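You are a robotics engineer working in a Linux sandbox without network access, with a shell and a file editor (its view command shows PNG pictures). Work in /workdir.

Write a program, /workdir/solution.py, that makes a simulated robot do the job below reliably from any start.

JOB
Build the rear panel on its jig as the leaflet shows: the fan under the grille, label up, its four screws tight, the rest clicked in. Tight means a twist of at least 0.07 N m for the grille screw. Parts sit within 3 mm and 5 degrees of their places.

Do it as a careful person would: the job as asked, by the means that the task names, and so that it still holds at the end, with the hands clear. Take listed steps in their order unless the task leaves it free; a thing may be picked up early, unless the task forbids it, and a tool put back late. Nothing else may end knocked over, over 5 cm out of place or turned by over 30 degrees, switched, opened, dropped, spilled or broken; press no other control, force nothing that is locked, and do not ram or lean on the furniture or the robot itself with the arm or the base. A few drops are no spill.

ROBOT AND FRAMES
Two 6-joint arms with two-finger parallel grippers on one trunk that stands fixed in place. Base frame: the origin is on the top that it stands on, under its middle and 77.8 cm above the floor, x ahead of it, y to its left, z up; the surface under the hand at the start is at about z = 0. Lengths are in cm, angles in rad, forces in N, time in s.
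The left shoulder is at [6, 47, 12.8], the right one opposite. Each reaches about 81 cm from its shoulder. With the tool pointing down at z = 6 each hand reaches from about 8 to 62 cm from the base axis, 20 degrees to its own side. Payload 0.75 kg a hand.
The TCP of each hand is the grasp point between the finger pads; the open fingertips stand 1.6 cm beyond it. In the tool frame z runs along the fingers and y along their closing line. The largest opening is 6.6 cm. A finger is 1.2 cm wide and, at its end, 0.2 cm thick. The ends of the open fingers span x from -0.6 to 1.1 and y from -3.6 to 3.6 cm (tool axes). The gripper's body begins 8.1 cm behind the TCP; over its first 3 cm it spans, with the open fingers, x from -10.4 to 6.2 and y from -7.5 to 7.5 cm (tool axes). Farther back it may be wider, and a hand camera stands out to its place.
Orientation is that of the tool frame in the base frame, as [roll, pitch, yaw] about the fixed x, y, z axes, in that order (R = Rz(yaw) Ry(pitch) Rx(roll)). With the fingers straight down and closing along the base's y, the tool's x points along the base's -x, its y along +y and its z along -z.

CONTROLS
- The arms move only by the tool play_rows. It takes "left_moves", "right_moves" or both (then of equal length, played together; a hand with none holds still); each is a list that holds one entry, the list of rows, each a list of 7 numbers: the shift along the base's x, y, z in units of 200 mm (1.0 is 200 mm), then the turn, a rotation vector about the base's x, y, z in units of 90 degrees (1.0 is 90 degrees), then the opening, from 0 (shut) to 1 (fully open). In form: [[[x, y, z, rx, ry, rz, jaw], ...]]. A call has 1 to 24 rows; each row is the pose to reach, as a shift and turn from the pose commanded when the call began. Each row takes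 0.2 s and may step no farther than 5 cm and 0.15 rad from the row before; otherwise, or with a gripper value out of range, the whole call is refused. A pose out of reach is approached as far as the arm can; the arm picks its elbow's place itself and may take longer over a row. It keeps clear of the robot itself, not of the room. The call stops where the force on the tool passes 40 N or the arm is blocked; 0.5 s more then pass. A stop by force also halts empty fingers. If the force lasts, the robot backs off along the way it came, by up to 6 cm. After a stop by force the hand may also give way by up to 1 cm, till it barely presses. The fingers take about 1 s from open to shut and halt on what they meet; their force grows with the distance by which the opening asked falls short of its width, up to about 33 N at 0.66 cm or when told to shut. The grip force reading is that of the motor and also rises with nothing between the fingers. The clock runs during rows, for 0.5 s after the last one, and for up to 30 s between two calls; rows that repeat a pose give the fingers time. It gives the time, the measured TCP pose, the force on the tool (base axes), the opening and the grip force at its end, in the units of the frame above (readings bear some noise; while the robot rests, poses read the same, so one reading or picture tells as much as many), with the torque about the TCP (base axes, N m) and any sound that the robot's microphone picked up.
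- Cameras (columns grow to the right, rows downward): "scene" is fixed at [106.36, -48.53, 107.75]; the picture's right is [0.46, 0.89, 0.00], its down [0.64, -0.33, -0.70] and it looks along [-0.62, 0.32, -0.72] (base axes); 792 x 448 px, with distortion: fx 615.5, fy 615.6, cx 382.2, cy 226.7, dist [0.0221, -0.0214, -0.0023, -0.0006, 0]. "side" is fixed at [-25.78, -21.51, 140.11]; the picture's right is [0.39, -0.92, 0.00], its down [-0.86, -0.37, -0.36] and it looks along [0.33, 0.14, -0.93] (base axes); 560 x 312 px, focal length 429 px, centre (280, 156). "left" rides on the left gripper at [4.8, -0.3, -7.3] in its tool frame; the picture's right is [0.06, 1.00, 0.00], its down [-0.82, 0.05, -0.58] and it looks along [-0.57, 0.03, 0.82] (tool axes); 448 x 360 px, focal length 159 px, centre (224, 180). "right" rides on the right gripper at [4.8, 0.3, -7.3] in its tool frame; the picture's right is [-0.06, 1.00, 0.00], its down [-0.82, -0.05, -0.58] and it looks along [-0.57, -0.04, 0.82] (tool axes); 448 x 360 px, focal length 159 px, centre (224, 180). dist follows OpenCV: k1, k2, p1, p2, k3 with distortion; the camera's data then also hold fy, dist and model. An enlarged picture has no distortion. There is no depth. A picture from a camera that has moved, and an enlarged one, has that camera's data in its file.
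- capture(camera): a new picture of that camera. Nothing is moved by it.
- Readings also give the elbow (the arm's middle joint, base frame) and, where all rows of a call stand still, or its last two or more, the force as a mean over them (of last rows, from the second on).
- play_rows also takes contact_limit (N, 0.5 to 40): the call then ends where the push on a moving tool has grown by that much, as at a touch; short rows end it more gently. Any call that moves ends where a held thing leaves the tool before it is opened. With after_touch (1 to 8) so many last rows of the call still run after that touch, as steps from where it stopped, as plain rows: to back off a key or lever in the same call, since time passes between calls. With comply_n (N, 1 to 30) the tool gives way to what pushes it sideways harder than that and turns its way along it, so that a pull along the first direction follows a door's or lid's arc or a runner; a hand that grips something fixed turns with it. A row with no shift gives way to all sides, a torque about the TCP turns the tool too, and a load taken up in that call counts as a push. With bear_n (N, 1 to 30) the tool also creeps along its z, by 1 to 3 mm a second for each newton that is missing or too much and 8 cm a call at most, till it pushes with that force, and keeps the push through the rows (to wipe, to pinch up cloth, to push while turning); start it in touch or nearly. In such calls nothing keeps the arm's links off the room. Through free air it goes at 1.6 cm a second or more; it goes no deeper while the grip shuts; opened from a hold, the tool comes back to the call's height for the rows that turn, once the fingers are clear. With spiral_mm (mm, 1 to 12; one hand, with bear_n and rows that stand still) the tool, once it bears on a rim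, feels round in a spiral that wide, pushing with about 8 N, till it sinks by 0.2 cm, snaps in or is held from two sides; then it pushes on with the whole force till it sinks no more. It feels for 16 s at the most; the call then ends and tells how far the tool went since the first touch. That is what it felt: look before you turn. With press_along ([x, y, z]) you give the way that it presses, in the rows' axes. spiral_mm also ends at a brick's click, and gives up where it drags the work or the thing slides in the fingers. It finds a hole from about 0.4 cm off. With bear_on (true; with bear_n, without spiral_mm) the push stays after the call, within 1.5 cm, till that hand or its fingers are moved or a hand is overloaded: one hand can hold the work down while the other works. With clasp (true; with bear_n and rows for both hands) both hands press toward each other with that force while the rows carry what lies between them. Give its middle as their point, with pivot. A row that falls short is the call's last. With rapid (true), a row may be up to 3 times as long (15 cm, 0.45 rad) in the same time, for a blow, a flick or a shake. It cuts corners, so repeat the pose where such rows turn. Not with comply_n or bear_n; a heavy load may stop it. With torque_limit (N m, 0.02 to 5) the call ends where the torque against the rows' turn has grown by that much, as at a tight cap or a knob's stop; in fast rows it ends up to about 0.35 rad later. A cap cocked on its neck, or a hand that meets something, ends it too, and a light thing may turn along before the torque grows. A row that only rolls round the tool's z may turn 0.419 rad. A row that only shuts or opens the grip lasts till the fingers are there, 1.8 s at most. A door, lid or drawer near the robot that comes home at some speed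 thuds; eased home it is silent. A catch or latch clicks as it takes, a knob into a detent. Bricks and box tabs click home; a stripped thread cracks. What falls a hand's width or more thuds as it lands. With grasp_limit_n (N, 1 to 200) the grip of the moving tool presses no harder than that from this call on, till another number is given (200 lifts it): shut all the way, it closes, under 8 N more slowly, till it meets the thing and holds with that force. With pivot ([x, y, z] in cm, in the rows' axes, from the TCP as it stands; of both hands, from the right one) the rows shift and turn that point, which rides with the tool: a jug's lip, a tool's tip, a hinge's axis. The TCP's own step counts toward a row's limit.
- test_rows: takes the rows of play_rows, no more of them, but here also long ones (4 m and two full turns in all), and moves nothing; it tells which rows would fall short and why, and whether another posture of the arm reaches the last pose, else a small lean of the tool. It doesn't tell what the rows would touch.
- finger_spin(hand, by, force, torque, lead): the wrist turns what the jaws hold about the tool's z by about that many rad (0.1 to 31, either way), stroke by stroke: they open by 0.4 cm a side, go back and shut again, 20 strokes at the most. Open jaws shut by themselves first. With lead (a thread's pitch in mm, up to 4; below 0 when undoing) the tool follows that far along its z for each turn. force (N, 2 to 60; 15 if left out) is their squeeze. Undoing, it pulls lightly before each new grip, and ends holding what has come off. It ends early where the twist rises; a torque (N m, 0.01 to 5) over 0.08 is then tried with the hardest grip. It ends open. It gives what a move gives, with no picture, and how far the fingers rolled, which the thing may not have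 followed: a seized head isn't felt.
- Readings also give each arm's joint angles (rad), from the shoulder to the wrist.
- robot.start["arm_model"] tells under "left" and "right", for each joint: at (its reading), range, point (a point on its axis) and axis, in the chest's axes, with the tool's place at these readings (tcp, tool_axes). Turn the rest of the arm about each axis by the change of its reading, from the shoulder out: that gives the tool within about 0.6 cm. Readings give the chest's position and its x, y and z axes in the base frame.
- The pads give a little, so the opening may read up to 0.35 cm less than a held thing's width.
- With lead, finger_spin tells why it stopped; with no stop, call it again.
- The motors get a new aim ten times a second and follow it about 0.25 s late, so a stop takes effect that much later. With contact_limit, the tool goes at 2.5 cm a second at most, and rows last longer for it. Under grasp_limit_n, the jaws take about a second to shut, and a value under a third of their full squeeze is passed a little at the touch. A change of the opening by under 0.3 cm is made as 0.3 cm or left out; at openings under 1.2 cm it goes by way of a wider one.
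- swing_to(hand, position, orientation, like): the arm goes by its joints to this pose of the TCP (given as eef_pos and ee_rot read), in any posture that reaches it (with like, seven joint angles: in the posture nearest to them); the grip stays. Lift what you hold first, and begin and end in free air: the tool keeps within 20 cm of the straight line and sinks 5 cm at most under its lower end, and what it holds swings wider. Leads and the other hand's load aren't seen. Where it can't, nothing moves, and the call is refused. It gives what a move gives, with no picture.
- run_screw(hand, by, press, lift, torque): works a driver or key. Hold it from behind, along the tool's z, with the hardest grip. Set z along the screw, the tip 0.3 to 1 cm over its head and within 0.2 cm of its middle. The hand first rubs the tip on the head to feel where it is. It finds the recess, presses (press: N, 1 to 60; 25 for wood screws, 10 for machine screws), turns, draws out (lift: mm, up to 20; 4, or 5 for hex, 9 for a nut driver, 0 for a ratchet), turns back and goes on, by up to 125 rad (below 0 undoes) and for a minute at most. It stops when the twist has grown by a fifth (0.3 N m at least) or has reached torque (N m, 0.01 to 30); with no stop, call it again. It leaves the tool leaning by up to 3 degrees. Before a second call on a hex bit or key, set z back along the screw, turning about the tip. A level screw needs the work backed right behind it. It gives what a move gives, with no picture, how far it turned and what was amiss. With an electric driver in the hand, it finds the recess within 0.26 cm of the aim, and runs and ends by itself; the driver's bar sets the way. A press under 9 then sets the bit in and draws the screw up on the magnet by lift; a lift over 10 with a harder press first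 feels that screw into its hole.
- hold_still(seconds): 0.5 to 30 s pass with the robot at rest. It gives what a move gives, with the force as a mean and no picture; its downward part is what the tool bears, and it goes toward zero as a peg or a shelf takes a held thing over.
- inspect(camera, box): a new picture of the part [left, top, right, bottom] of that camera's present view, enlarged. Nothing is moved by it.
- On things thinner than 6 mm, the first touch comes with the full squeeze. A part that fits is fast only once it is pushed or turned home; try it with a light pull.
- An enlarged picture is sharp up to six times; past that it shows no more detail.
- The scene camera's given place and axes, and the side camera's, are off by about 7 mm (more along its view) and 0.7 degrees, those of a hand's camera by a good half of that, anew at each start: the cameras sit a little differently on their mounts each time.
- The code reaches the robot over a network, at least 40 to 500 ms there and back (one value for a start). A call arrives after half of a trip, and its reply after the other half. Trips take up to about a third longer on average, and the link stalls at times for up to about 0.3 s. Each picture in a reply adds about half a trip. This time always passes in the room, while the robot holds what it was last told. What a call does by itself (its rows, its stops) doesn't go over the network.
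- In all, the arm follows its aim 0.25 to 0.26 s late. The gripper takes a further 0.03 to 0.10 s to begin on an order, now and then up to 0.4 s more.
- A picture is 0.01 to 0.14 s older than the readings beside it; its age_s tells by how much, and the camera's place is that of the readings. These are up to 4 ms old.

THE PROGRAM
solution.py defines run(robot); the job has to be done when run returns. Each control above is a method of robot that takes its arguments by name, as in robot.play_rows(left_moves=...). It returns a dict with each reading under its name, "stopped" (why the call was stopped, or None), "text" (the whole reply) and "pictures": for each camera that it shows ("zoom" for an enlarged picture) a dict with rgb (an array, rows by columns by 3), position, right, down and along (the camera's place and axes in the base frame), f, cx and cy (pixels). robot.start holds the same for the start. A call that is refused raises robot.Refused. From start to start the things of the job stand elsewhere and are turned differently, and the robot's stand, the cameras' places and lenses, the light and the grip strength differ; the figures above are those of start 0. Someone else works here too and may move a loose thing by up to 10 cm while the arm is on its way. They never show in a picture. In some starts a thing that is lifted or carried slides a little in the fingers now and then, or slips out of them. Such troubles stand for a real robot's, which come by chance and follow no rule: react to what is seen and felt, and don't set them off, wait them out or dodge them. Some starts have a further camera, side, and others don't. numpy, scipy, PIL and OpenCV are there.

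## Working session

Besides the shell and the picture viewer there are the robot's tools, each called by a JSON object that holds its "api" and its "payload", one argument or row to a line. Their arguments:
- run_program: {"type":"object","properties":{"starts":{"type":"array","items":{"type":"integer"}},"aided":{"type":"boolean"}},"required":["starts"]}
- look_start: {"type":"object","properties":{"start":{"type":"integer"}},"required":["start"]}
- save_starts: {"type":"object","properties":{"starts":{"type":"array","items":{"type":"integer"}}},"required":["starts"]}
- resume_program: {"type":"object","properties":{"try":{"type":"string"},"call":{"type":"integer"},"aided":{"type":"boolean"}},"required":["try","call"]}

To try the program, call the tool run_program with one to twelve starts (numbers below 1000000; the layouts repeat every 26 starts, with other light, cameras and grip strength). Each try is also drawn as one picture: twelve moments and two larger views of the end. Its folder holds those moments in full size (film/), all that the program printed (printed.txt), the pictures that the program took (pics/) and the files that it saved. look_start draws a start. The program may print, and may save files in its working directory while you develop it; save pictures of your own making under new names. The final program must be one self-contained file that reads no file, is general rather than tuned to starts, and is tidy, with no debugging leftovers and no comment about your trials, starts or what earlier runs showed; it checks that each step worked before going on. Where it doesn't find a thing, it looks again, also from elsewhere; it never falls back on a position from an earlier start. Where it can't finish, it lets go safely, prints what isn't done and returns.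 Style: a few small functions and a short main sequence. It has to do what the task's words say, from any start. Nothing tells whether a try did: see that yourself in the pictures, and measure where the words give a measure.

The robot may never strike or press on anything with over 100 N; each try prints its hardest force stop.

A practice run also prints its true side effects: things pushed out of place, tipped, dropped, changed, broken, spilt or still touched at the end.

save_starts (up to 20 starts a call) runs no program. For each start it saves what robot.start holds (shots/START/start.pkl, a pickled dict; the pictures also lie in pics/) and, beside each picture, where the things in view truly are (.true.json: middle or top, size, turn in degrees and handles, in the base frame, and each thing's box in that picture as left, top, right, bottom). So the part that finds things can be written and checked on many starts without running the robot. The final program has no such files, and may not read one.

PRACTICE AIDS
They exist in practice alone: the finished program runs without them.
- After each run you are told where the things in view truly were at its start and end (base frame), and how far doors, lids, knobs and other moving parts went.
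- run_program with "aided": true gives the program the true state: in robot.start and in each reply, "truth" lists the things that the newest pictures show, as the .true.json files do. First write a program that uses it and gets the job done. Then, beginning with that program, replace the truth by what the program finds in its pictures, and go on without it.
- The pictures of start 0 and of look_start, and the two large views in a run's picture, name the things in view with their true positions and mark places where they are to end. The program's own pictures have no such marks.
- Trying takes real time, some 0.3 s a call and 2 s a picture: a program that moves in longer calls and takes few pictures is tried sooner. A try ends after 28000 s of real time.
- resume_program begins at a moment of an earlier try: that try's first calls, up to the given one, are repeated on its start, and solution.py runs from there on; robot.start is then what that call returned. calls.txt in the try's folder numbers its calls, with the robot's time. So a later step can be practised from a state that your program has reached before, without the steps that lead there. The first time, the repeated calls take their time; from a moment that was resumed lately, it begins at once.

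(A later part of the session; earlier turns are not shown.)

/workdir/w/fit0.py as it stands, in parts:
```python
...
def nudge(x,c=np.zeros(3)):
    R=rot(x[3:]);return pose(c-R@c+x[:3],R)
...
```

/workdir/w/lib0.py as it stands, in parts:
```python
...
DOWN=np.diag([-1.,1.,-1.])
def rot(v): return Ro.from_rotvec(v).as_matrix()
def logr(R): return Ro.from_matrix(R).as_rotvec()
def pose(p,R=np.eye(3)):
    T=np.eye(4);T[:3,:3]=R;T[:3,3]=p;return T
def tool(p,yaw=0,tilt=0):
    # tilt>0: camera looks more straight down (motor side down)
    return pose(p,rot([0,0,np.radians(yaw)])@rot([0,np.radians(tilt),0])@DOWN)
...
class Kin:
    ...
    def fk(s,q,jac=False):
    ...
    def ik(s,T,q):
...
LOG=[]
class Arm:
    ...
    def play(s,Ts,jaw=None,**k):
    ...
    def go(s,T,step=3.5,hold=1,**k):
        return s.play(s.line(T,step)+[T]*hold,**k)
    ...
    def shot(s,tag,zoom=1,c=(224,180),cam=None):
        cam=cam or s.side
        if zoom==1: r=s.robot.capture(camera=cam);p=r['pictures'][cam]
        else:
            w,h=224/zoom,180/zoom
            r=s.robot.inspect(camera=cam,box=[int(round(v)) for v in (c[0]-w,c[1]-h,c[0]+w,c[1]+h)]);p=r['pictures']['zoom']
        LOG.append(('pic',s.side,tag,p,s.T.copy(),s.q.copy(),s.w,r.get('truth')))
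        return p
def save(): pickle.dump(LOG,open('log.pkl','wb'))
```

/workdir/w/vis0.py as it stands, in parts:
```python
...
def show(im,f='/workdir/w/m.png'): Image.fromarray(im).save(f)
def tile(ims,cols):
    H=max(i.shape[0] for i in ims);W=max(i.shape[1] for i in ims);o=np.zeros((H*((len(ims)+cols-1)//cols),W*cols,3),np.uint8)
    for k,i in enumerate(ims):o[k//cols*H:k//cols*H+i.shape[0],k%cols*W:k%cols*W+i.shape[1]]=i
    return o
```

View /workdir/w/m.png

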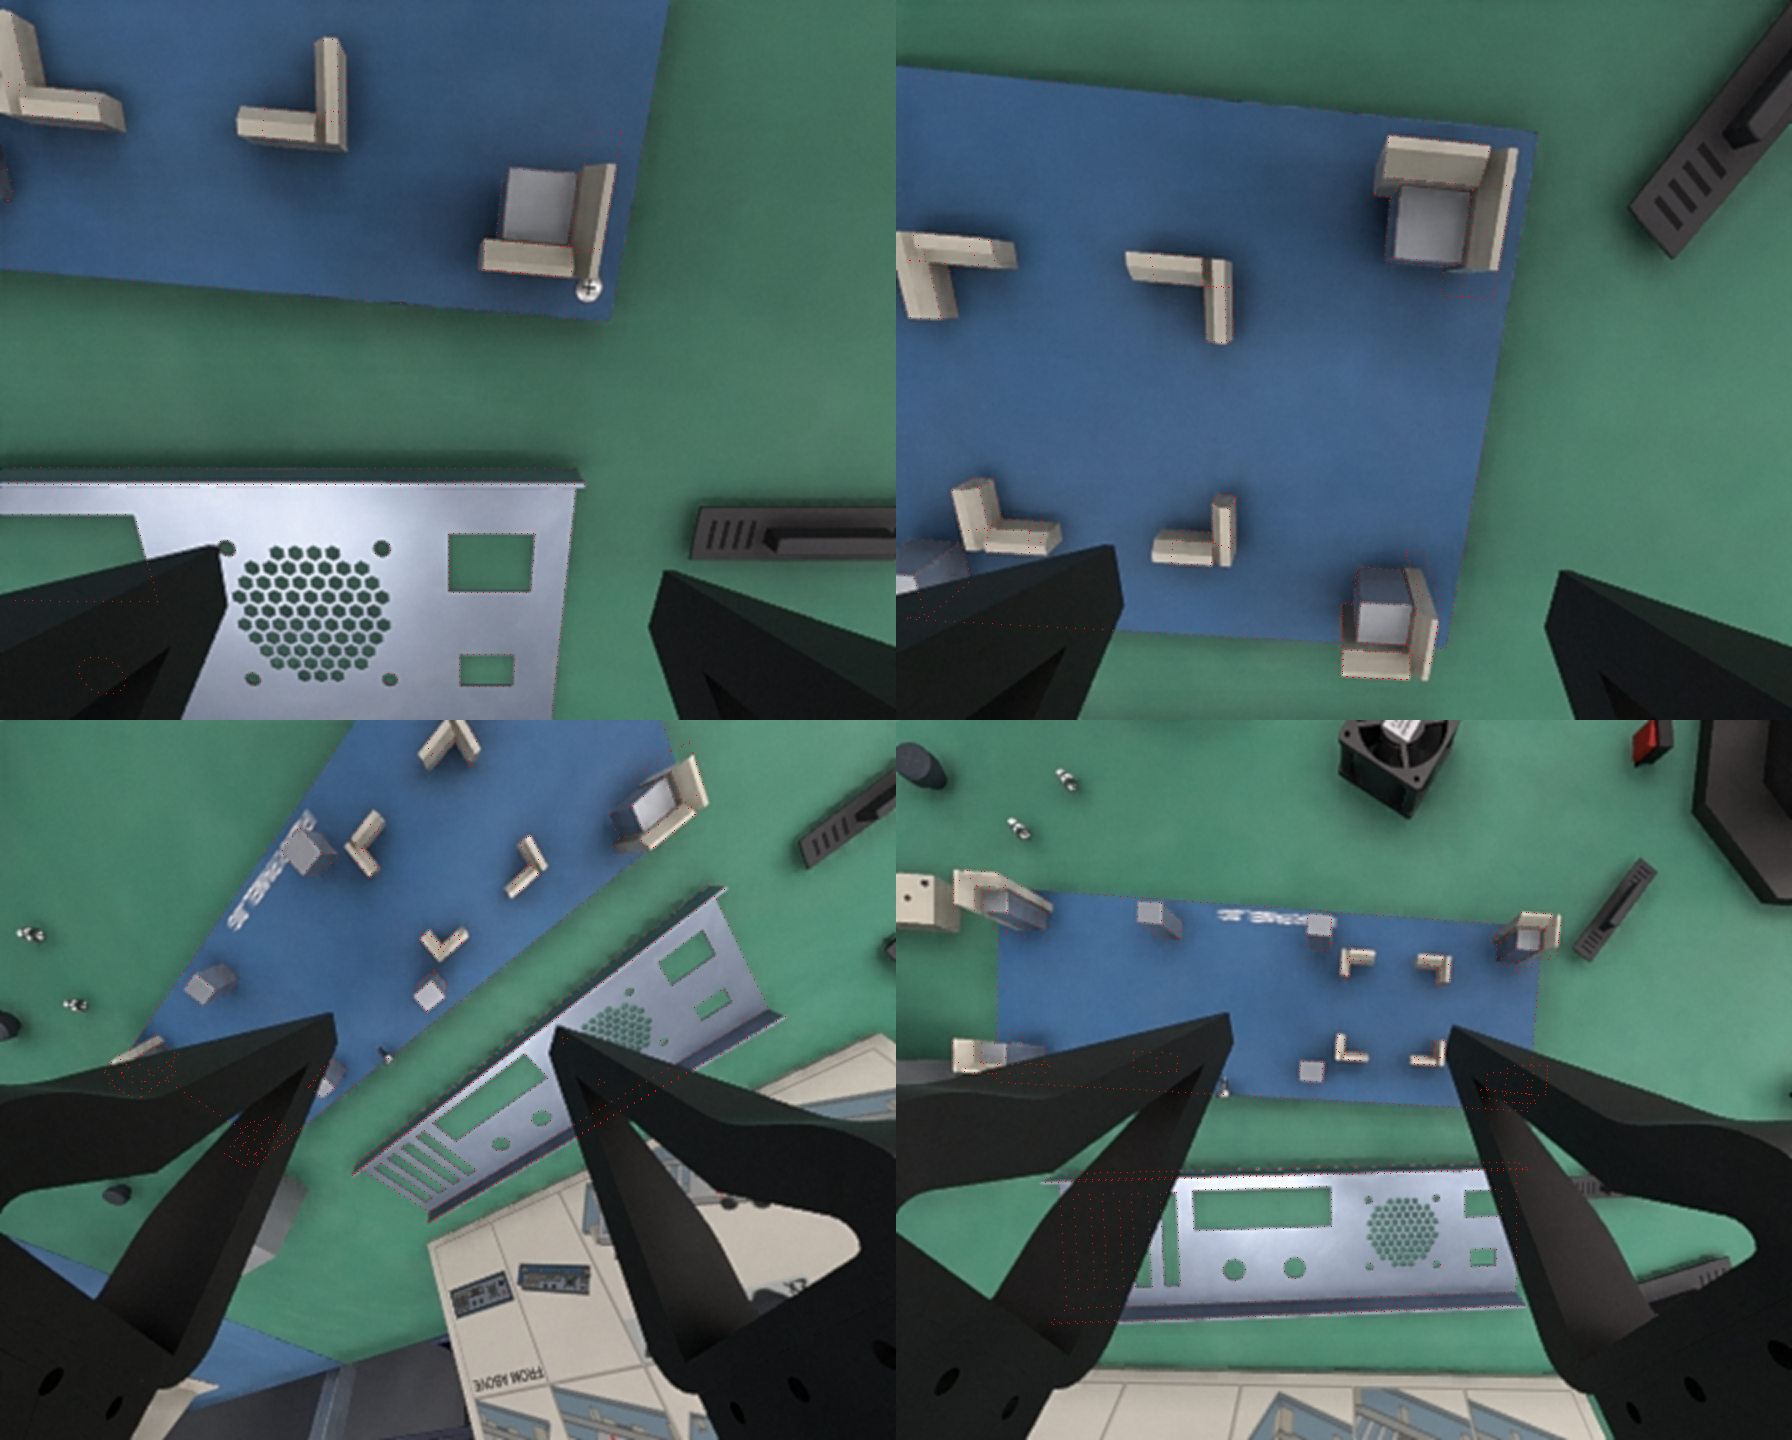

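```bash
cd /workdir/w; cat >> ba1.py <<'E'
pickle.dump([(cam.T,cam.T0,l[4],l[5]) for cam,l in meta],open('kin1.pkl','wb'))
E
python3 ba1.py >/dev/null; cat > kin1.py <<'E'
from fit0 import *
from scipy.optimize import least_squares
st=pickle.load(open('../shots/1/start.pkl','rb'))
K=Kin(st['arm_model']['left'])
D=pickle.load(open('kin1.pkl','rb'))
for Tc,Tc0,T,q in D[:16:3]:
    F=K.fk(q);print(F[:3,3]-T[:3,3],logr(F[:3,:3]@T[:3,:3].T),K.ik(T,q)-q, (np.linalg.inv(T)@Tc0)[:3,3])
def res(x,sub):
    out=[]
    for i in sub:
        Tc,Tc0,T,q=D[i];q=K.ik(T,q)
        E=np.linalg.inv(T)@Tc0
        P=nudge(np.r_[x[12:14],x[15],0,0,x[14]],np.array([42.3,10.1,0]))@K.fk(q+x[:6])@E@nudge(x[6:12])
        out.append(np.r_[Tc[:3,3]-P[:3,3],10*logr(Tc[:3,:3]@P[:3,:3].T)])
    return np.array(out)
sub=[i for i in range(16) if i!=10]
sd=np.r_[[.1]*6,[.3]*3,[.007]*3,.05,.05,.006,.1]
r=least_squares(lambda x:np.r_[res(x,sub).ravel()/0.03,x/sd],np.zeros(16))
print(np.degrees(r.x[:6]),r.x[6:9],np.degrees(r.x[9:12]),r.x[12:]);print(res(r.x,range(16)))
E
python3 kin1.py
```

```text
[ 0.001  0.003 -0.063] [-0.001  0.001 -0.   ] [ 0.001 -0.001 -0.001 -0.001  0.002  0.001] [ 4.76  -0.279 -7.203]
[-0.041 -0.035 -0.009] [ 0.    -0.001 -0.001] [-0.001  0.    -0.001  0.001  0.001 -0.001] [ 4.789 -0.286 -7.213]
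[ 0.042 -0.021  0.004] [-0.001 -0.002 -0.001] [0.    0.    0.    0.001 0.002 0.001] [ 4.79  -0.248 -7.238]
[-0.003  0.019  0.022] [-0.001  0.     0.001] [ 0.     0.001 -0.001 -0.     0.    -0.001] [ 4.771 -0.282 -7.247]
[-0.022 -0.012  0.033] [-0.    -0.    -0.001] [-0.001  0.001  0.     0.    -0.     0.   ] [ 4.776 -0.252 -7.261]
[ 0.021 -0.017 -0.022] [ 0.001 -0.002  0.   ] [-0.    -0.001  0.     0.002  0.    -0.002] [ 4.816 -0.311 -7.264]
[-1.262 -0.244 -0.272  2.364  1.767 -0.633] [ 0.061 -0.057  0.183] [0.333 0.148 0.101] [ 0.171 -0.151 -0.014 -0.09 ]
[[-0.039  0.02  -0.062  0.016 -0.    -0.007]
 [-0.036 -0.046 -0.048  0.027 -0.01  -0.005]
 [-0.011 -0.028  0.001  0.013 -0.002  0.003]
 [-0.013 -0.026  0.038  0.002  0.004  0.013]
 [ 0.004 -0.005  0.071 -0.004  0.012  0.005]
 [ 0.001  0.007  0.046 -0.007  0.012 -0.004]
 [ 0.008 -0.004 -0.005  0.001  0.009 -0.007]
 [ 0.002  0.018 -0.007  0.012  0.008 -0.01 ]
 [ 0.035  0.016 -0.019 -0.007  0.012 -0.002]
 [ 0.032  0.025  0.    -0.024  0.025 -0.002]
 [-0.081 -0.334 -0.479  0.294 -0.107  0.166]
 [-0.005  0.014 -0.01   0.007  0.016 -0.006]
 [ 0.02  -0.015 -0.039  0.028  0.011 -0.013]
 [ 0.012 -0.013  0.013 -0.003 -0.006  0.   ]
 [ 0.021  0.006 -0.002 -0.031  0.046 -0.013]
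 [ 0.031 -0.022  0.014 -0.011  0.002 -0.003]]
```

```bash
cd /workdir; cat >> w/lib0.py <<'E'
BAND=np.array([.005,.006,.007,.010,.012,.005])
def qof(a): return a.kin.ik(a.T,a.q)
def jpath(a,q0,q1):
    n=2
    while True:
        Ts=[a.kin.fk(q0+(q1-q0)*t) for t in np.linspace(0,1,n)]
        if all(np.linalg.norm(A[:3,3]-B[:3,3])<4.5 and np.linalg.norm(logr(A[:3,:3]@B[:3,:3].T))<0.14 for A,B in zip(Ts,Ts[1:])): return Ts[1:]
        n+=1
def jgo(a,qt,push=2,k=1.0):
    q=qof(a);e=qt-q;qc=a.kin.ik(a.cmd,q)
    s=np.sign(e)*(abs(e)>0.0004)*BAND*k
    a.play(jpath(a,qc,qt+s)+[a.kin.fk(qt+s)]*(push-1)+[a.kin.fk(qt)])
    LOG.append(('fine',a.side,qt,q,s,push,qof(a)))
    return qt-qof(a)
def lookpose(P,az,el,dist):
    # az: heading of view, el: angle from vertical; the point appears 20 deg above the optical axis
    R=rot([0,0,np.radians(az)])@rot([0,np.radians(15-el),0])@DOWN
    v=rot([0,0,np.radians(az)])@[np.sin(np.radians(el)),0,-np.cos(np.radians(el))]
    return pose(np.array(P)-v*dist-R@[4.8,0,-7.3],R)
E
cat > solution.py <<'E'
import sys; sys.path.insert(0,'/workdir/w')
from lib0 import *
def run(robot):
  try:
    L=Arm(robot,'left');R=Arm(robot,'right')
    off=np.radians([-1.262,-0.244,-0.272,2.364,1.767,-0.633])
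    rng=np.random.default_rng(0)
    q0=L.kin.ik(tool((27,18,14)),L.q);jgo(L,q0)
    for push in (1,2,3):
        for i in range(8):
            qt=q0+rng.normal(size=6)*0.01
            print(push,1000*jgo(L,qt,push),1000*jgo(L,qt,push))
    def look(tag,P,az,el,dist,zoom):
        T=lookpose(P,az,el,dist)
        best=None
        for q6 in (-2,0,2):
            q=L.kin.ik(T,np.r_[L.q[:5],q6]);F=L.kin.fk(q)
            q[5]=(q[5]+np.pi)%(2*np.pi)-np.pi
            if np.abs(F-T).max()<1e-3 and (q>L.kin.rng[:,0]+.05).all() and (q<L.kin.rng[:,1]-.05).all(): best=q
        if best is None: print('no',tag,az,el);return
        up=L.T.copy();up[2,3]=max(up[2,3],12);L.go(up,hold=0)
        T2=T.copy();T2[2,3]=max(T2[2,3],12)
        jgo(L,L.kin.ik(T2,best)-off);jgo(L,best-off)
        L.shot(tag,zoom,(224,180-159*np.tan(np.radians(20))))
    for tag,P,azs,z in (('slot',(37.4,34,.8),(-86,4),3.5),('port',(45.8,38.3,.8),(20,-70),2.6),('inlet',(29.9,48.1,1.2),(-30,60),6),('rocker',(6.3,32.8,.8),(-170,-80),6),('fan',(8.3,15.4,1.2),(-117,-140),3.5),('screw',(31.7,5.1,1.4),(-85,-20),6)):
        for az,el,dist in ((azs[0],0,14),(azs[0],40,15),(azs[1],40,15),(azs[0],66,18),(azs[1],66,18)):
            look(tag,P,az,el,dist,z if el<60 else min(6,z*1.2))
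    for el,d in ((30,16),(60,20)): look('grommet',(12.2,-15.3,.7),-90,el,d,6)
    for P,az in (((42.3,24,0.5),-86),((40,18,0.5),-10),((30,23,3.5),-60),((21,23,3.5),-100),((25.7,15.7,1.5),-90)):
        for el,d in ((20,14),(64,20)): look('jig',P,az,el,d,3)
  finally: save()
E
```

```text
(no output)
```

{"api": "run_program", "payload": {
  "starts": [1]
}}

```text
start 1: the program ran to its end; ended at 383 s after 224 calls; force stops 0; side effects: none; picture: runs/007_start1/film.png
truly, at the start (base frame, cm): exhaust fan middle [8.3, 15.4, 1.3], turned -27.0 degrees; rear panel middle [42.3, 10.1, 0.8], turned -86.0 degrees; grille screw middle [11.7, -6.6, 0.4], turned -133.0 degrees; grille screw middle [15.2, -9.6, 0.4], turned -131.0 degrees; grille screw middle [4.7, -21.3, 0.4], turned -16.0 degrees; power inlet middle [29.9, 48.1, 1.3], turned -120.0 degrees; snap-in rocker middle [6.3, 32.8, 0.8], turned 10.0 degrees; port blank middle [45.8, 38.3, 0.9], turned -70.0 degrees; grommet middle [12.2, -15.3, 0.7], turned 167.0 degrees; grommet middle [25.5, -29.4, 0.7], turned 157.0 degrees; slot blank middle [37.4, 34.0, 0.9], turned -176.0 degrees; slot blank middle [21.8, 52.3, 0.9], turned 44.0 degrees; slot blank middle [43.6, 56.5, 0.9], turned 78.0 degrees; slot blank middle [17.7, 31.5, 0.9], turned 57.0 degrees; electric cross screwdriver middle [34.4, -27.3, 15.9], turned -90.0 degrees; way bar (green end pushed in: it drives in; red: o middle [33.9, -27.3, 10.8], slid to 0.5 (shut -0.5, open 0.5)
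truly, at the end (base frame, cm): exhaust fan middle [8.3, 15.4, 1.3], turned -27.0 degrees; rear panel middle [42.3, 10.1, 0.8], turned -86.0 degrees; grille screw middle [11.7, -6.6, 0.4], turned -133.0 degrees; grille screw middle [15.2, -9.6, 0.4], turned -131.0 degrees; grille screw middle [4.7, -21.3, 0.4], turned -16.0 degrees; grille screw middle [31.7, 5.1, 1.4], turned -175.0 degrees; power inlet middle [29.9, 48.1, 1.3], turned -120.0 degrees; snap-in rocker middle [6.3, 32.8, 0.8], turned 10.0 degrees; port blank middle [45.8, 38.3, 0.9], turned -70.0 degrees; grommet middle [12.2, -15.3, 0.7], turned 167.0 degrees; grommet middle [25.5, -29.4, 0.7], turned 157.0 degrees; slot blank middle [37.4, 34.0, 0.9], turned -176.0 degrees; slot blank middle [21.8, 52.3, 0.9], turned 44.0 degrees; slot blank middle [43.6, 56.5, 0.9], turned 78.0 degrees; slot blank middle [17.7, 31.5, 0.9], turned 57.0 degrees; electric cross screwdriver middle [34.4, -27.3, 15.9], turned -90.0 degrees
truly, parts that move: way bar (green end pushed in: it drives in; red: o slides from -5 (shut) to 5 (open) mm: 5 at the start, 5 to 5 on the way, 5 at the end; exhaust fan rotor turns from 0 (shut) to 360 (open) degrees: 0 at the start, 0 to 0 on the way, 0 at the end
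1 [-2.751  0.908 -2.645  6.63   0.863 -5.621] [-1.478  1.627 -4.236  6.635  1.75  -2.354]
1 [ -1.81    7.169 -16.834   6.226  -0.342  -4.495] [ -1.549   4.961 -11.595   3.534  -1.514  -3.385]
1 [ -7.264  -6.298 -14.677   3.35    3.852  -3.918] [ -2.653  -5.778 -13.258   6.397  -2.205 -10.178]
1 [ 0.252  6.585 -2.468  5.14   8.034 -1.418] [ 0.394  4.963 -3.221  1.381  1.681 -0.219]
1 [-4.864 -4.774 -8.767  9.741  1.225 -4.727] [-3.729 -4.179 -8.086  6.101 -3.755 -2.459]
1 [-4.412 -7.504 -1.814  3.96   1.138 -0.926] [-3.331 -6.428 -3.182  4.08  -2.172 -1.868]
1 [-2.628 -6.02  -0.926  6.677  3.486 -5.069] [-2.105 -6.447 -0.421  4.358 -5.672 -3.887]
1 [-1.438  3.219 -6.846  7.733  4.777 -4.964] [-2.669  2.303 -5.752  3.12   0.361 -5.772]
2 [-7.227  0.917 -3.689 10.038  1.863 -4.739] [-2.511  1.073 -4.58  -0.221 -4.372 -3.793]
2 [-2.884 -6.692 -5.41   3.425  8.04  -6.12 ] [-2.234 -6.827 -4.995  4.53  -9.009 -5.76 ]
2 [ -4.465 -16.958  -5.851   6.119  -3.258  -4.179] [ -0.652 -16.921  -5.728   3.646   3.455   0.276]
2 [-5.808  4.518 -8.467  7.412 -3.315 -4.061] [-1.495  0.591 -4.111  6.054  1.447 -5.417]
2 [ -0.933 -18.735  -3.284   2.296  10.215  -0.857] [ -2.036 -16.777  -4.64    6.493  -4.702  -2.05 ]
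2 [-4.977  2.213 -8.005  3.571  7.772 -3.782] [-4.52   1.455 -6.822  0.515 -2.237 -4.26 ]
2 [ -2.813 -12.274  -3.83    2.502   3.393  -4.468] [ -0.679 -10.516  -5.116   1.214  -4.05   -2.911]
2 [ -5.422  -1.467 -10.3     9.167  -1.838  -3.662] [-2.811 -2.474 -7.802  4.513  4.557 -6.725]
3 [ -5.396 -21.076  -5.74    5.151  -8.21   -4.187] [ -2.539 -19.455  -4.47    1.843   3.784  -4.473]
3 [ -1.149 -20.829  -2.106   0.372   4.848  -0.897] [ -1.914 -18.857  -2.585   4.324  -3.781  -4.788]
3 [-3.049 -4.009 -9.997  5.686 -3.483 -6.42 ] [-1.184 -3.641 -5.495  4.852  8.277 -4.356]
3 [ -5.126 -16.659  -0.457   6.496  -6.878  -4.435] [ -2.351 -14.732  -1.864   5.261   6.447  -5.488]
3 [-2.47  -0.339 -7.233  5.068  7.117 -6.302] [-1.685  0.208 -7.293 -0.694 -6.057 -1.604]
3 [-1.924 -5.378 -8.023  7.353  3.793 -7.91 ] [-0.167 -5.626 -6.637  3.336 -7.389 -1.874]
3 [-3.178  1.496 -2.536 -1.355 -1.138 -5.271] [-0.201  1.005 -6.999  5.215 10.586 -3.219]
3 [ 1.263  0.784 -4.035 10.417 -0.942  0.438] [-4.855  1.094 -4.99   5.869  8.977 -7.406]
```

```bash
cd /workdir/w; cat > fr1.py <<'E'
from lib0 import *
st=pickle.load(open('../shots/1/start.pkl','rb'))
K=Kin(st['arm_model']['left'])
log=pickle.load(open('../runs/007_start1/log.pkl','rb'))
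f=[l for l in log if l[0]=='fine']
for l in f[17:49]:
    _,_,qt,q,s,push,q1=l
    print(push,'e0',(1000*(qt-q)).round().astype(int),'moved',(1000*(q1-q)).round().astype(int),'e1',(1000*(qt-q1)).round().astype(int))
print()
for l in f[49::6]:
    _,_,qt,q,s,push,q1=l
    print(qt,'dir',np.sign(s).astype(int),'e1',(1000*(qt-q1)).round().astype(int))
E
python3 fr1.py; cd ..; python3 - <<'E'
import sys; sys.path.insert(0,'w')
from vis0 import *
log=pickle.load(open('runs/007_start1/log.pkl','rb'))
ps=[l for l in log if l[0]=='pic']
print([l[2] for l in ps])
show(tile([l[3]['rgb'][::-1,::-1] for l in ps[:20]],4))
show(tile([l[3]['rgb'][::-1,::-1] for l in ps[20:]],4),'w/m2.png')
E
```

```text
2 e0 [  2   8  -5  -6 -14 -19] moved [  9   7  -1 -16 -16 -14] e1 [-7  1 -4 10  2 -5]
2 e0 [-7  1 -4 10  2 -5] moved [-5  0  1 10  6 -1] e1 [-3  1 -5  0 -4 -4]
2 e0 [-33  -8  -4  19 -16 -17] moved [-31  -1   2  15 -24 -11] e1 [-3 -7 -5  3  8 -6]
2 e0 [-3 -7 -5  3  8 -6] moved [-1  0  0 -1 17  0] e1 [-2 -7 -5  5 -9 -6]
2 e0 [  6 -22   8  -7   6  -2] moved [ 11  -6  14 -14   9   2] e1 [ -4 -17  -6   6  -3  -4]
2 e0 [ -4 -17  -6   6  -3  -4] moved [-4  0  0  2 -7 -4] e1 [ -1 -17  -6   4   3   0]
2 e0 [ 20   8 -17 -13   1  10] moved [ 25   3  -8 -21   4  14] e1 [-6  5 -8  7 -3 -4]
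2 e0 [-6  5 -8  7 -3 -4] moved [-4  4 -4  1 -5  1] e1 [-1  1 -4  6  1 -5]
2 e0 [ -7 -19   8  15  -6  -3] moved [ -6   0  11  13 -16  -2] e1 [ -1 -19  -3   2  10  -1]
2 e0 [ -1 -19  -3   2  10  -1] moved [ 1 -2  1 -4 15  1] e1 [ -2 -17  -5   6  -5  -2]
2 e0 [-12   9 -21  13  -2 -22] moved [ -7   7 -13  10 -10 -19] e1 [-5  2 -8  4  8 -4]
2 e0 [-5  2 -8  4  8 -4] moved [ 0  1 -1  3 10  0] e1 [-5  1 -7  1 -2 -4]
2 e0 [-18 -12  -3  20  -6  24] moved [-15   0   1  17  -9  28] e1 [ -3 -12  -4   3   3  -4]
2 e0 [ -3 -12  -4   3   3  -4] moved [-2 -2  1  1  7 -2] e1 [ -1 -11  -5   1  -4  -3]
2 e0 [  9  -1 -15 -19   6  -9] moved [ 15   0  -5 -28   8  -6] e1 [ -5  -1 -10   9  -2  -4]
2 e0 [ -5  -1 -10   9  -2  -4] moved [-3  1 -2  5 -6  3] e1 [-3 -2 -8  5  5 -7]
3 e0 [  2 -24 -17  -2   7  -7] moved [  7  -3 -11  -7  15  -3] e1 [ -5 -21  -6   5  -8  -4]
3 e0 [ -5 -21  -6   5  -8  -4] moved [ -3  -2  -1   3 -12   0] e1 [ -3 -19  -4   2   4  -4]
3 e0 [ -6 -24  18   3  -8  -8] moved [ -5  -4  20   3 -13  -7] e1 [ -1 -21  -2   0   5  -1]
3 e0 [ -1 -21  -2   0   5  -1] moved [ 1 -2  0 -4  9  4] e1 [ -2 -19  -3   4  -4  -5]
3 e0 [-23  -4 -17  18   3  -9] moved [-20   0  -7  13   6  -3] e1 [ -3  -4 -10   6  -3  -6]
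3 e0 [ -3  -4 -10   6  -3  -6] moved [ -2   0  -5   1 -12  -2] e1 [-1 -4 -5  5  8 -4]
3 e0 [ 28 -15  15  11  17   5] moved [33  2 15  5 24 10] e1 [ -5 -17   0   6  -7  -4]
3 e0 [ -5 -17   0   6  -7  -4] moved [ -3  -2   1   1 -13   1] e1 [ -2 -15  -2   5   6  -5]
3 e0 [ -1   1 -15 -16  -3 -25] moved [  1   2  -8 -21 -10 -19] e1 [-2  0 -7  5  7 -6]
3 e0 [-2  0 -7  5  7 -6] moved [-1 -1  0  6 13 -5] e1 [-2  0 -7 -1 -6 -2]
3 e0 [-24  -6 -14   3 -15   9] moved [-22   0  -6  -4 -19  17] e1 [-2 -5 -8  7  4 -8]
3 e0 [-2 -5 -8  7  4 -8] moved [-2  0 -1  4 11 -6] e1 [ 0 -6 -7  3 -7 -2]
3 e0 [18  5 -1 24 17  7] moved [21  4  1 25 18 12] e1 [-3  1 -3 -1 -1 -5]
3 e0 [-3  1 -3 -1 -1 -5] moved [ -3   0   4  -7 -12  -2] e1 [ 0  1 -7  5 11 -3]
3 e0 [-27   0  -3  -1   0 -11] moved [-29  -1   1 -11   1 -11] e1 [ 1  1 -4 10 -1  0]
3 e0 [ 1  1 -4 10 -1  0] moved [  6   0   1   5 -10   8] e1 [-5  1 -5  6  9 -7]

[ 0.601  0.143  1.791 -0.253  1.351 -0.854] dir [-1  1 -1 -1  1 -1] e1 [  5   2  -9 -10  -6   8]
[-0.308  0.053  2.166  0.835  1.323 -2.214] dir [-1  1 -1  1  1 -1] e1 [  6  -5   0   1 -18  -4]
[ 0.414 -0.023  2.045 -0.435  0.806  0.975] dir [ 1 -1  1 -1 -1  1] e1 [ -2 -22  -2   9   3  -5]
[-0.37   0.137  2.053  0.925  1.2   -2.078] dir [-1  1 -1  1  1 -1] e1 [  5  -6  -4  -2 -17   0]
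[ 0.434 -0.423  2.432 -0.521  1.107  1.673] dir [ 1  1 -1 -1  1  1] e1 [ -9   3  -3   8 -15  -8]
[ 2.042 -0.558  2.48  -0.257  1.358 -0.88 ] dir [ 1 -1 -1 -1 -1  1] e1 [  17 -935  479 -142 -747  761]
[ 0.435 -0.129  2.384  0.407  1.651 -2.681] dir [-1 -1 -1 -1 -1 -1] e1 [-622 -162  139  301 -204    8]
[ 1.281 -0.315  2.345  0.368  0.814 -1.004] dir [ 1 -1 -1  1 -1  1] e1 [  802  -589  -105   293 -1325   705]
[ 0.713 -0.105  2.357  0.88   1.253 -2.2  ] dir [ 1 -1 -1  1 -1 -1] e1 [ 246 -386  -98  830 -893 -484]
[ 1.203  0.254  1.677 -0.434  0.924  1.028] dir [ 1  1 -1 -1  1  1] e1 [ -1  -5 -16   1   9   3]
[ 1.482  0.832  0.662 -0.012  1.367 -0.102] dir [ 1  1 -1  1  1 -1] e1 [ -1 -15  -6 -10   5   6]
[-0.016  0.131  2.039  0.915  1.145 -2.012] dir [-1 -1  1  1 -1 -1] e1 [ -1 -33   1   1  -2   5]
[ 0.799 -0.027  1.985 -0.015  1.078 -0.271] dir [-1  1 -1  1  1 -1] e1 [  2  -3 -13 -12  -1   9]
[ 0.022 -0.351  2.569  0.846  1.25  -2.161] dir [-1 -1  1  1  1 -1] e1 [ -3 -19   1   0  -7   9]
['slot', 'slot', 'slot', 'slot', 'slot', 'port', 'port', 'port', 'port', 'port', 'inlet', 'inlet', 'inlet', 'inlet', 'inlet', 'rocker', 'rocker', 'rocker', 'rocker', 'rocker', 'fan', 'fan', 'fan', 'fan', 'fan', 'screw', 'screw', 'screw', 'screw', 'screw', 'grommet', 'grommet', 'jig', 'jig', 'jig', 'jig', 'jig', 'jig', 'jig', 'jig', 'jig', 'jig']
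```

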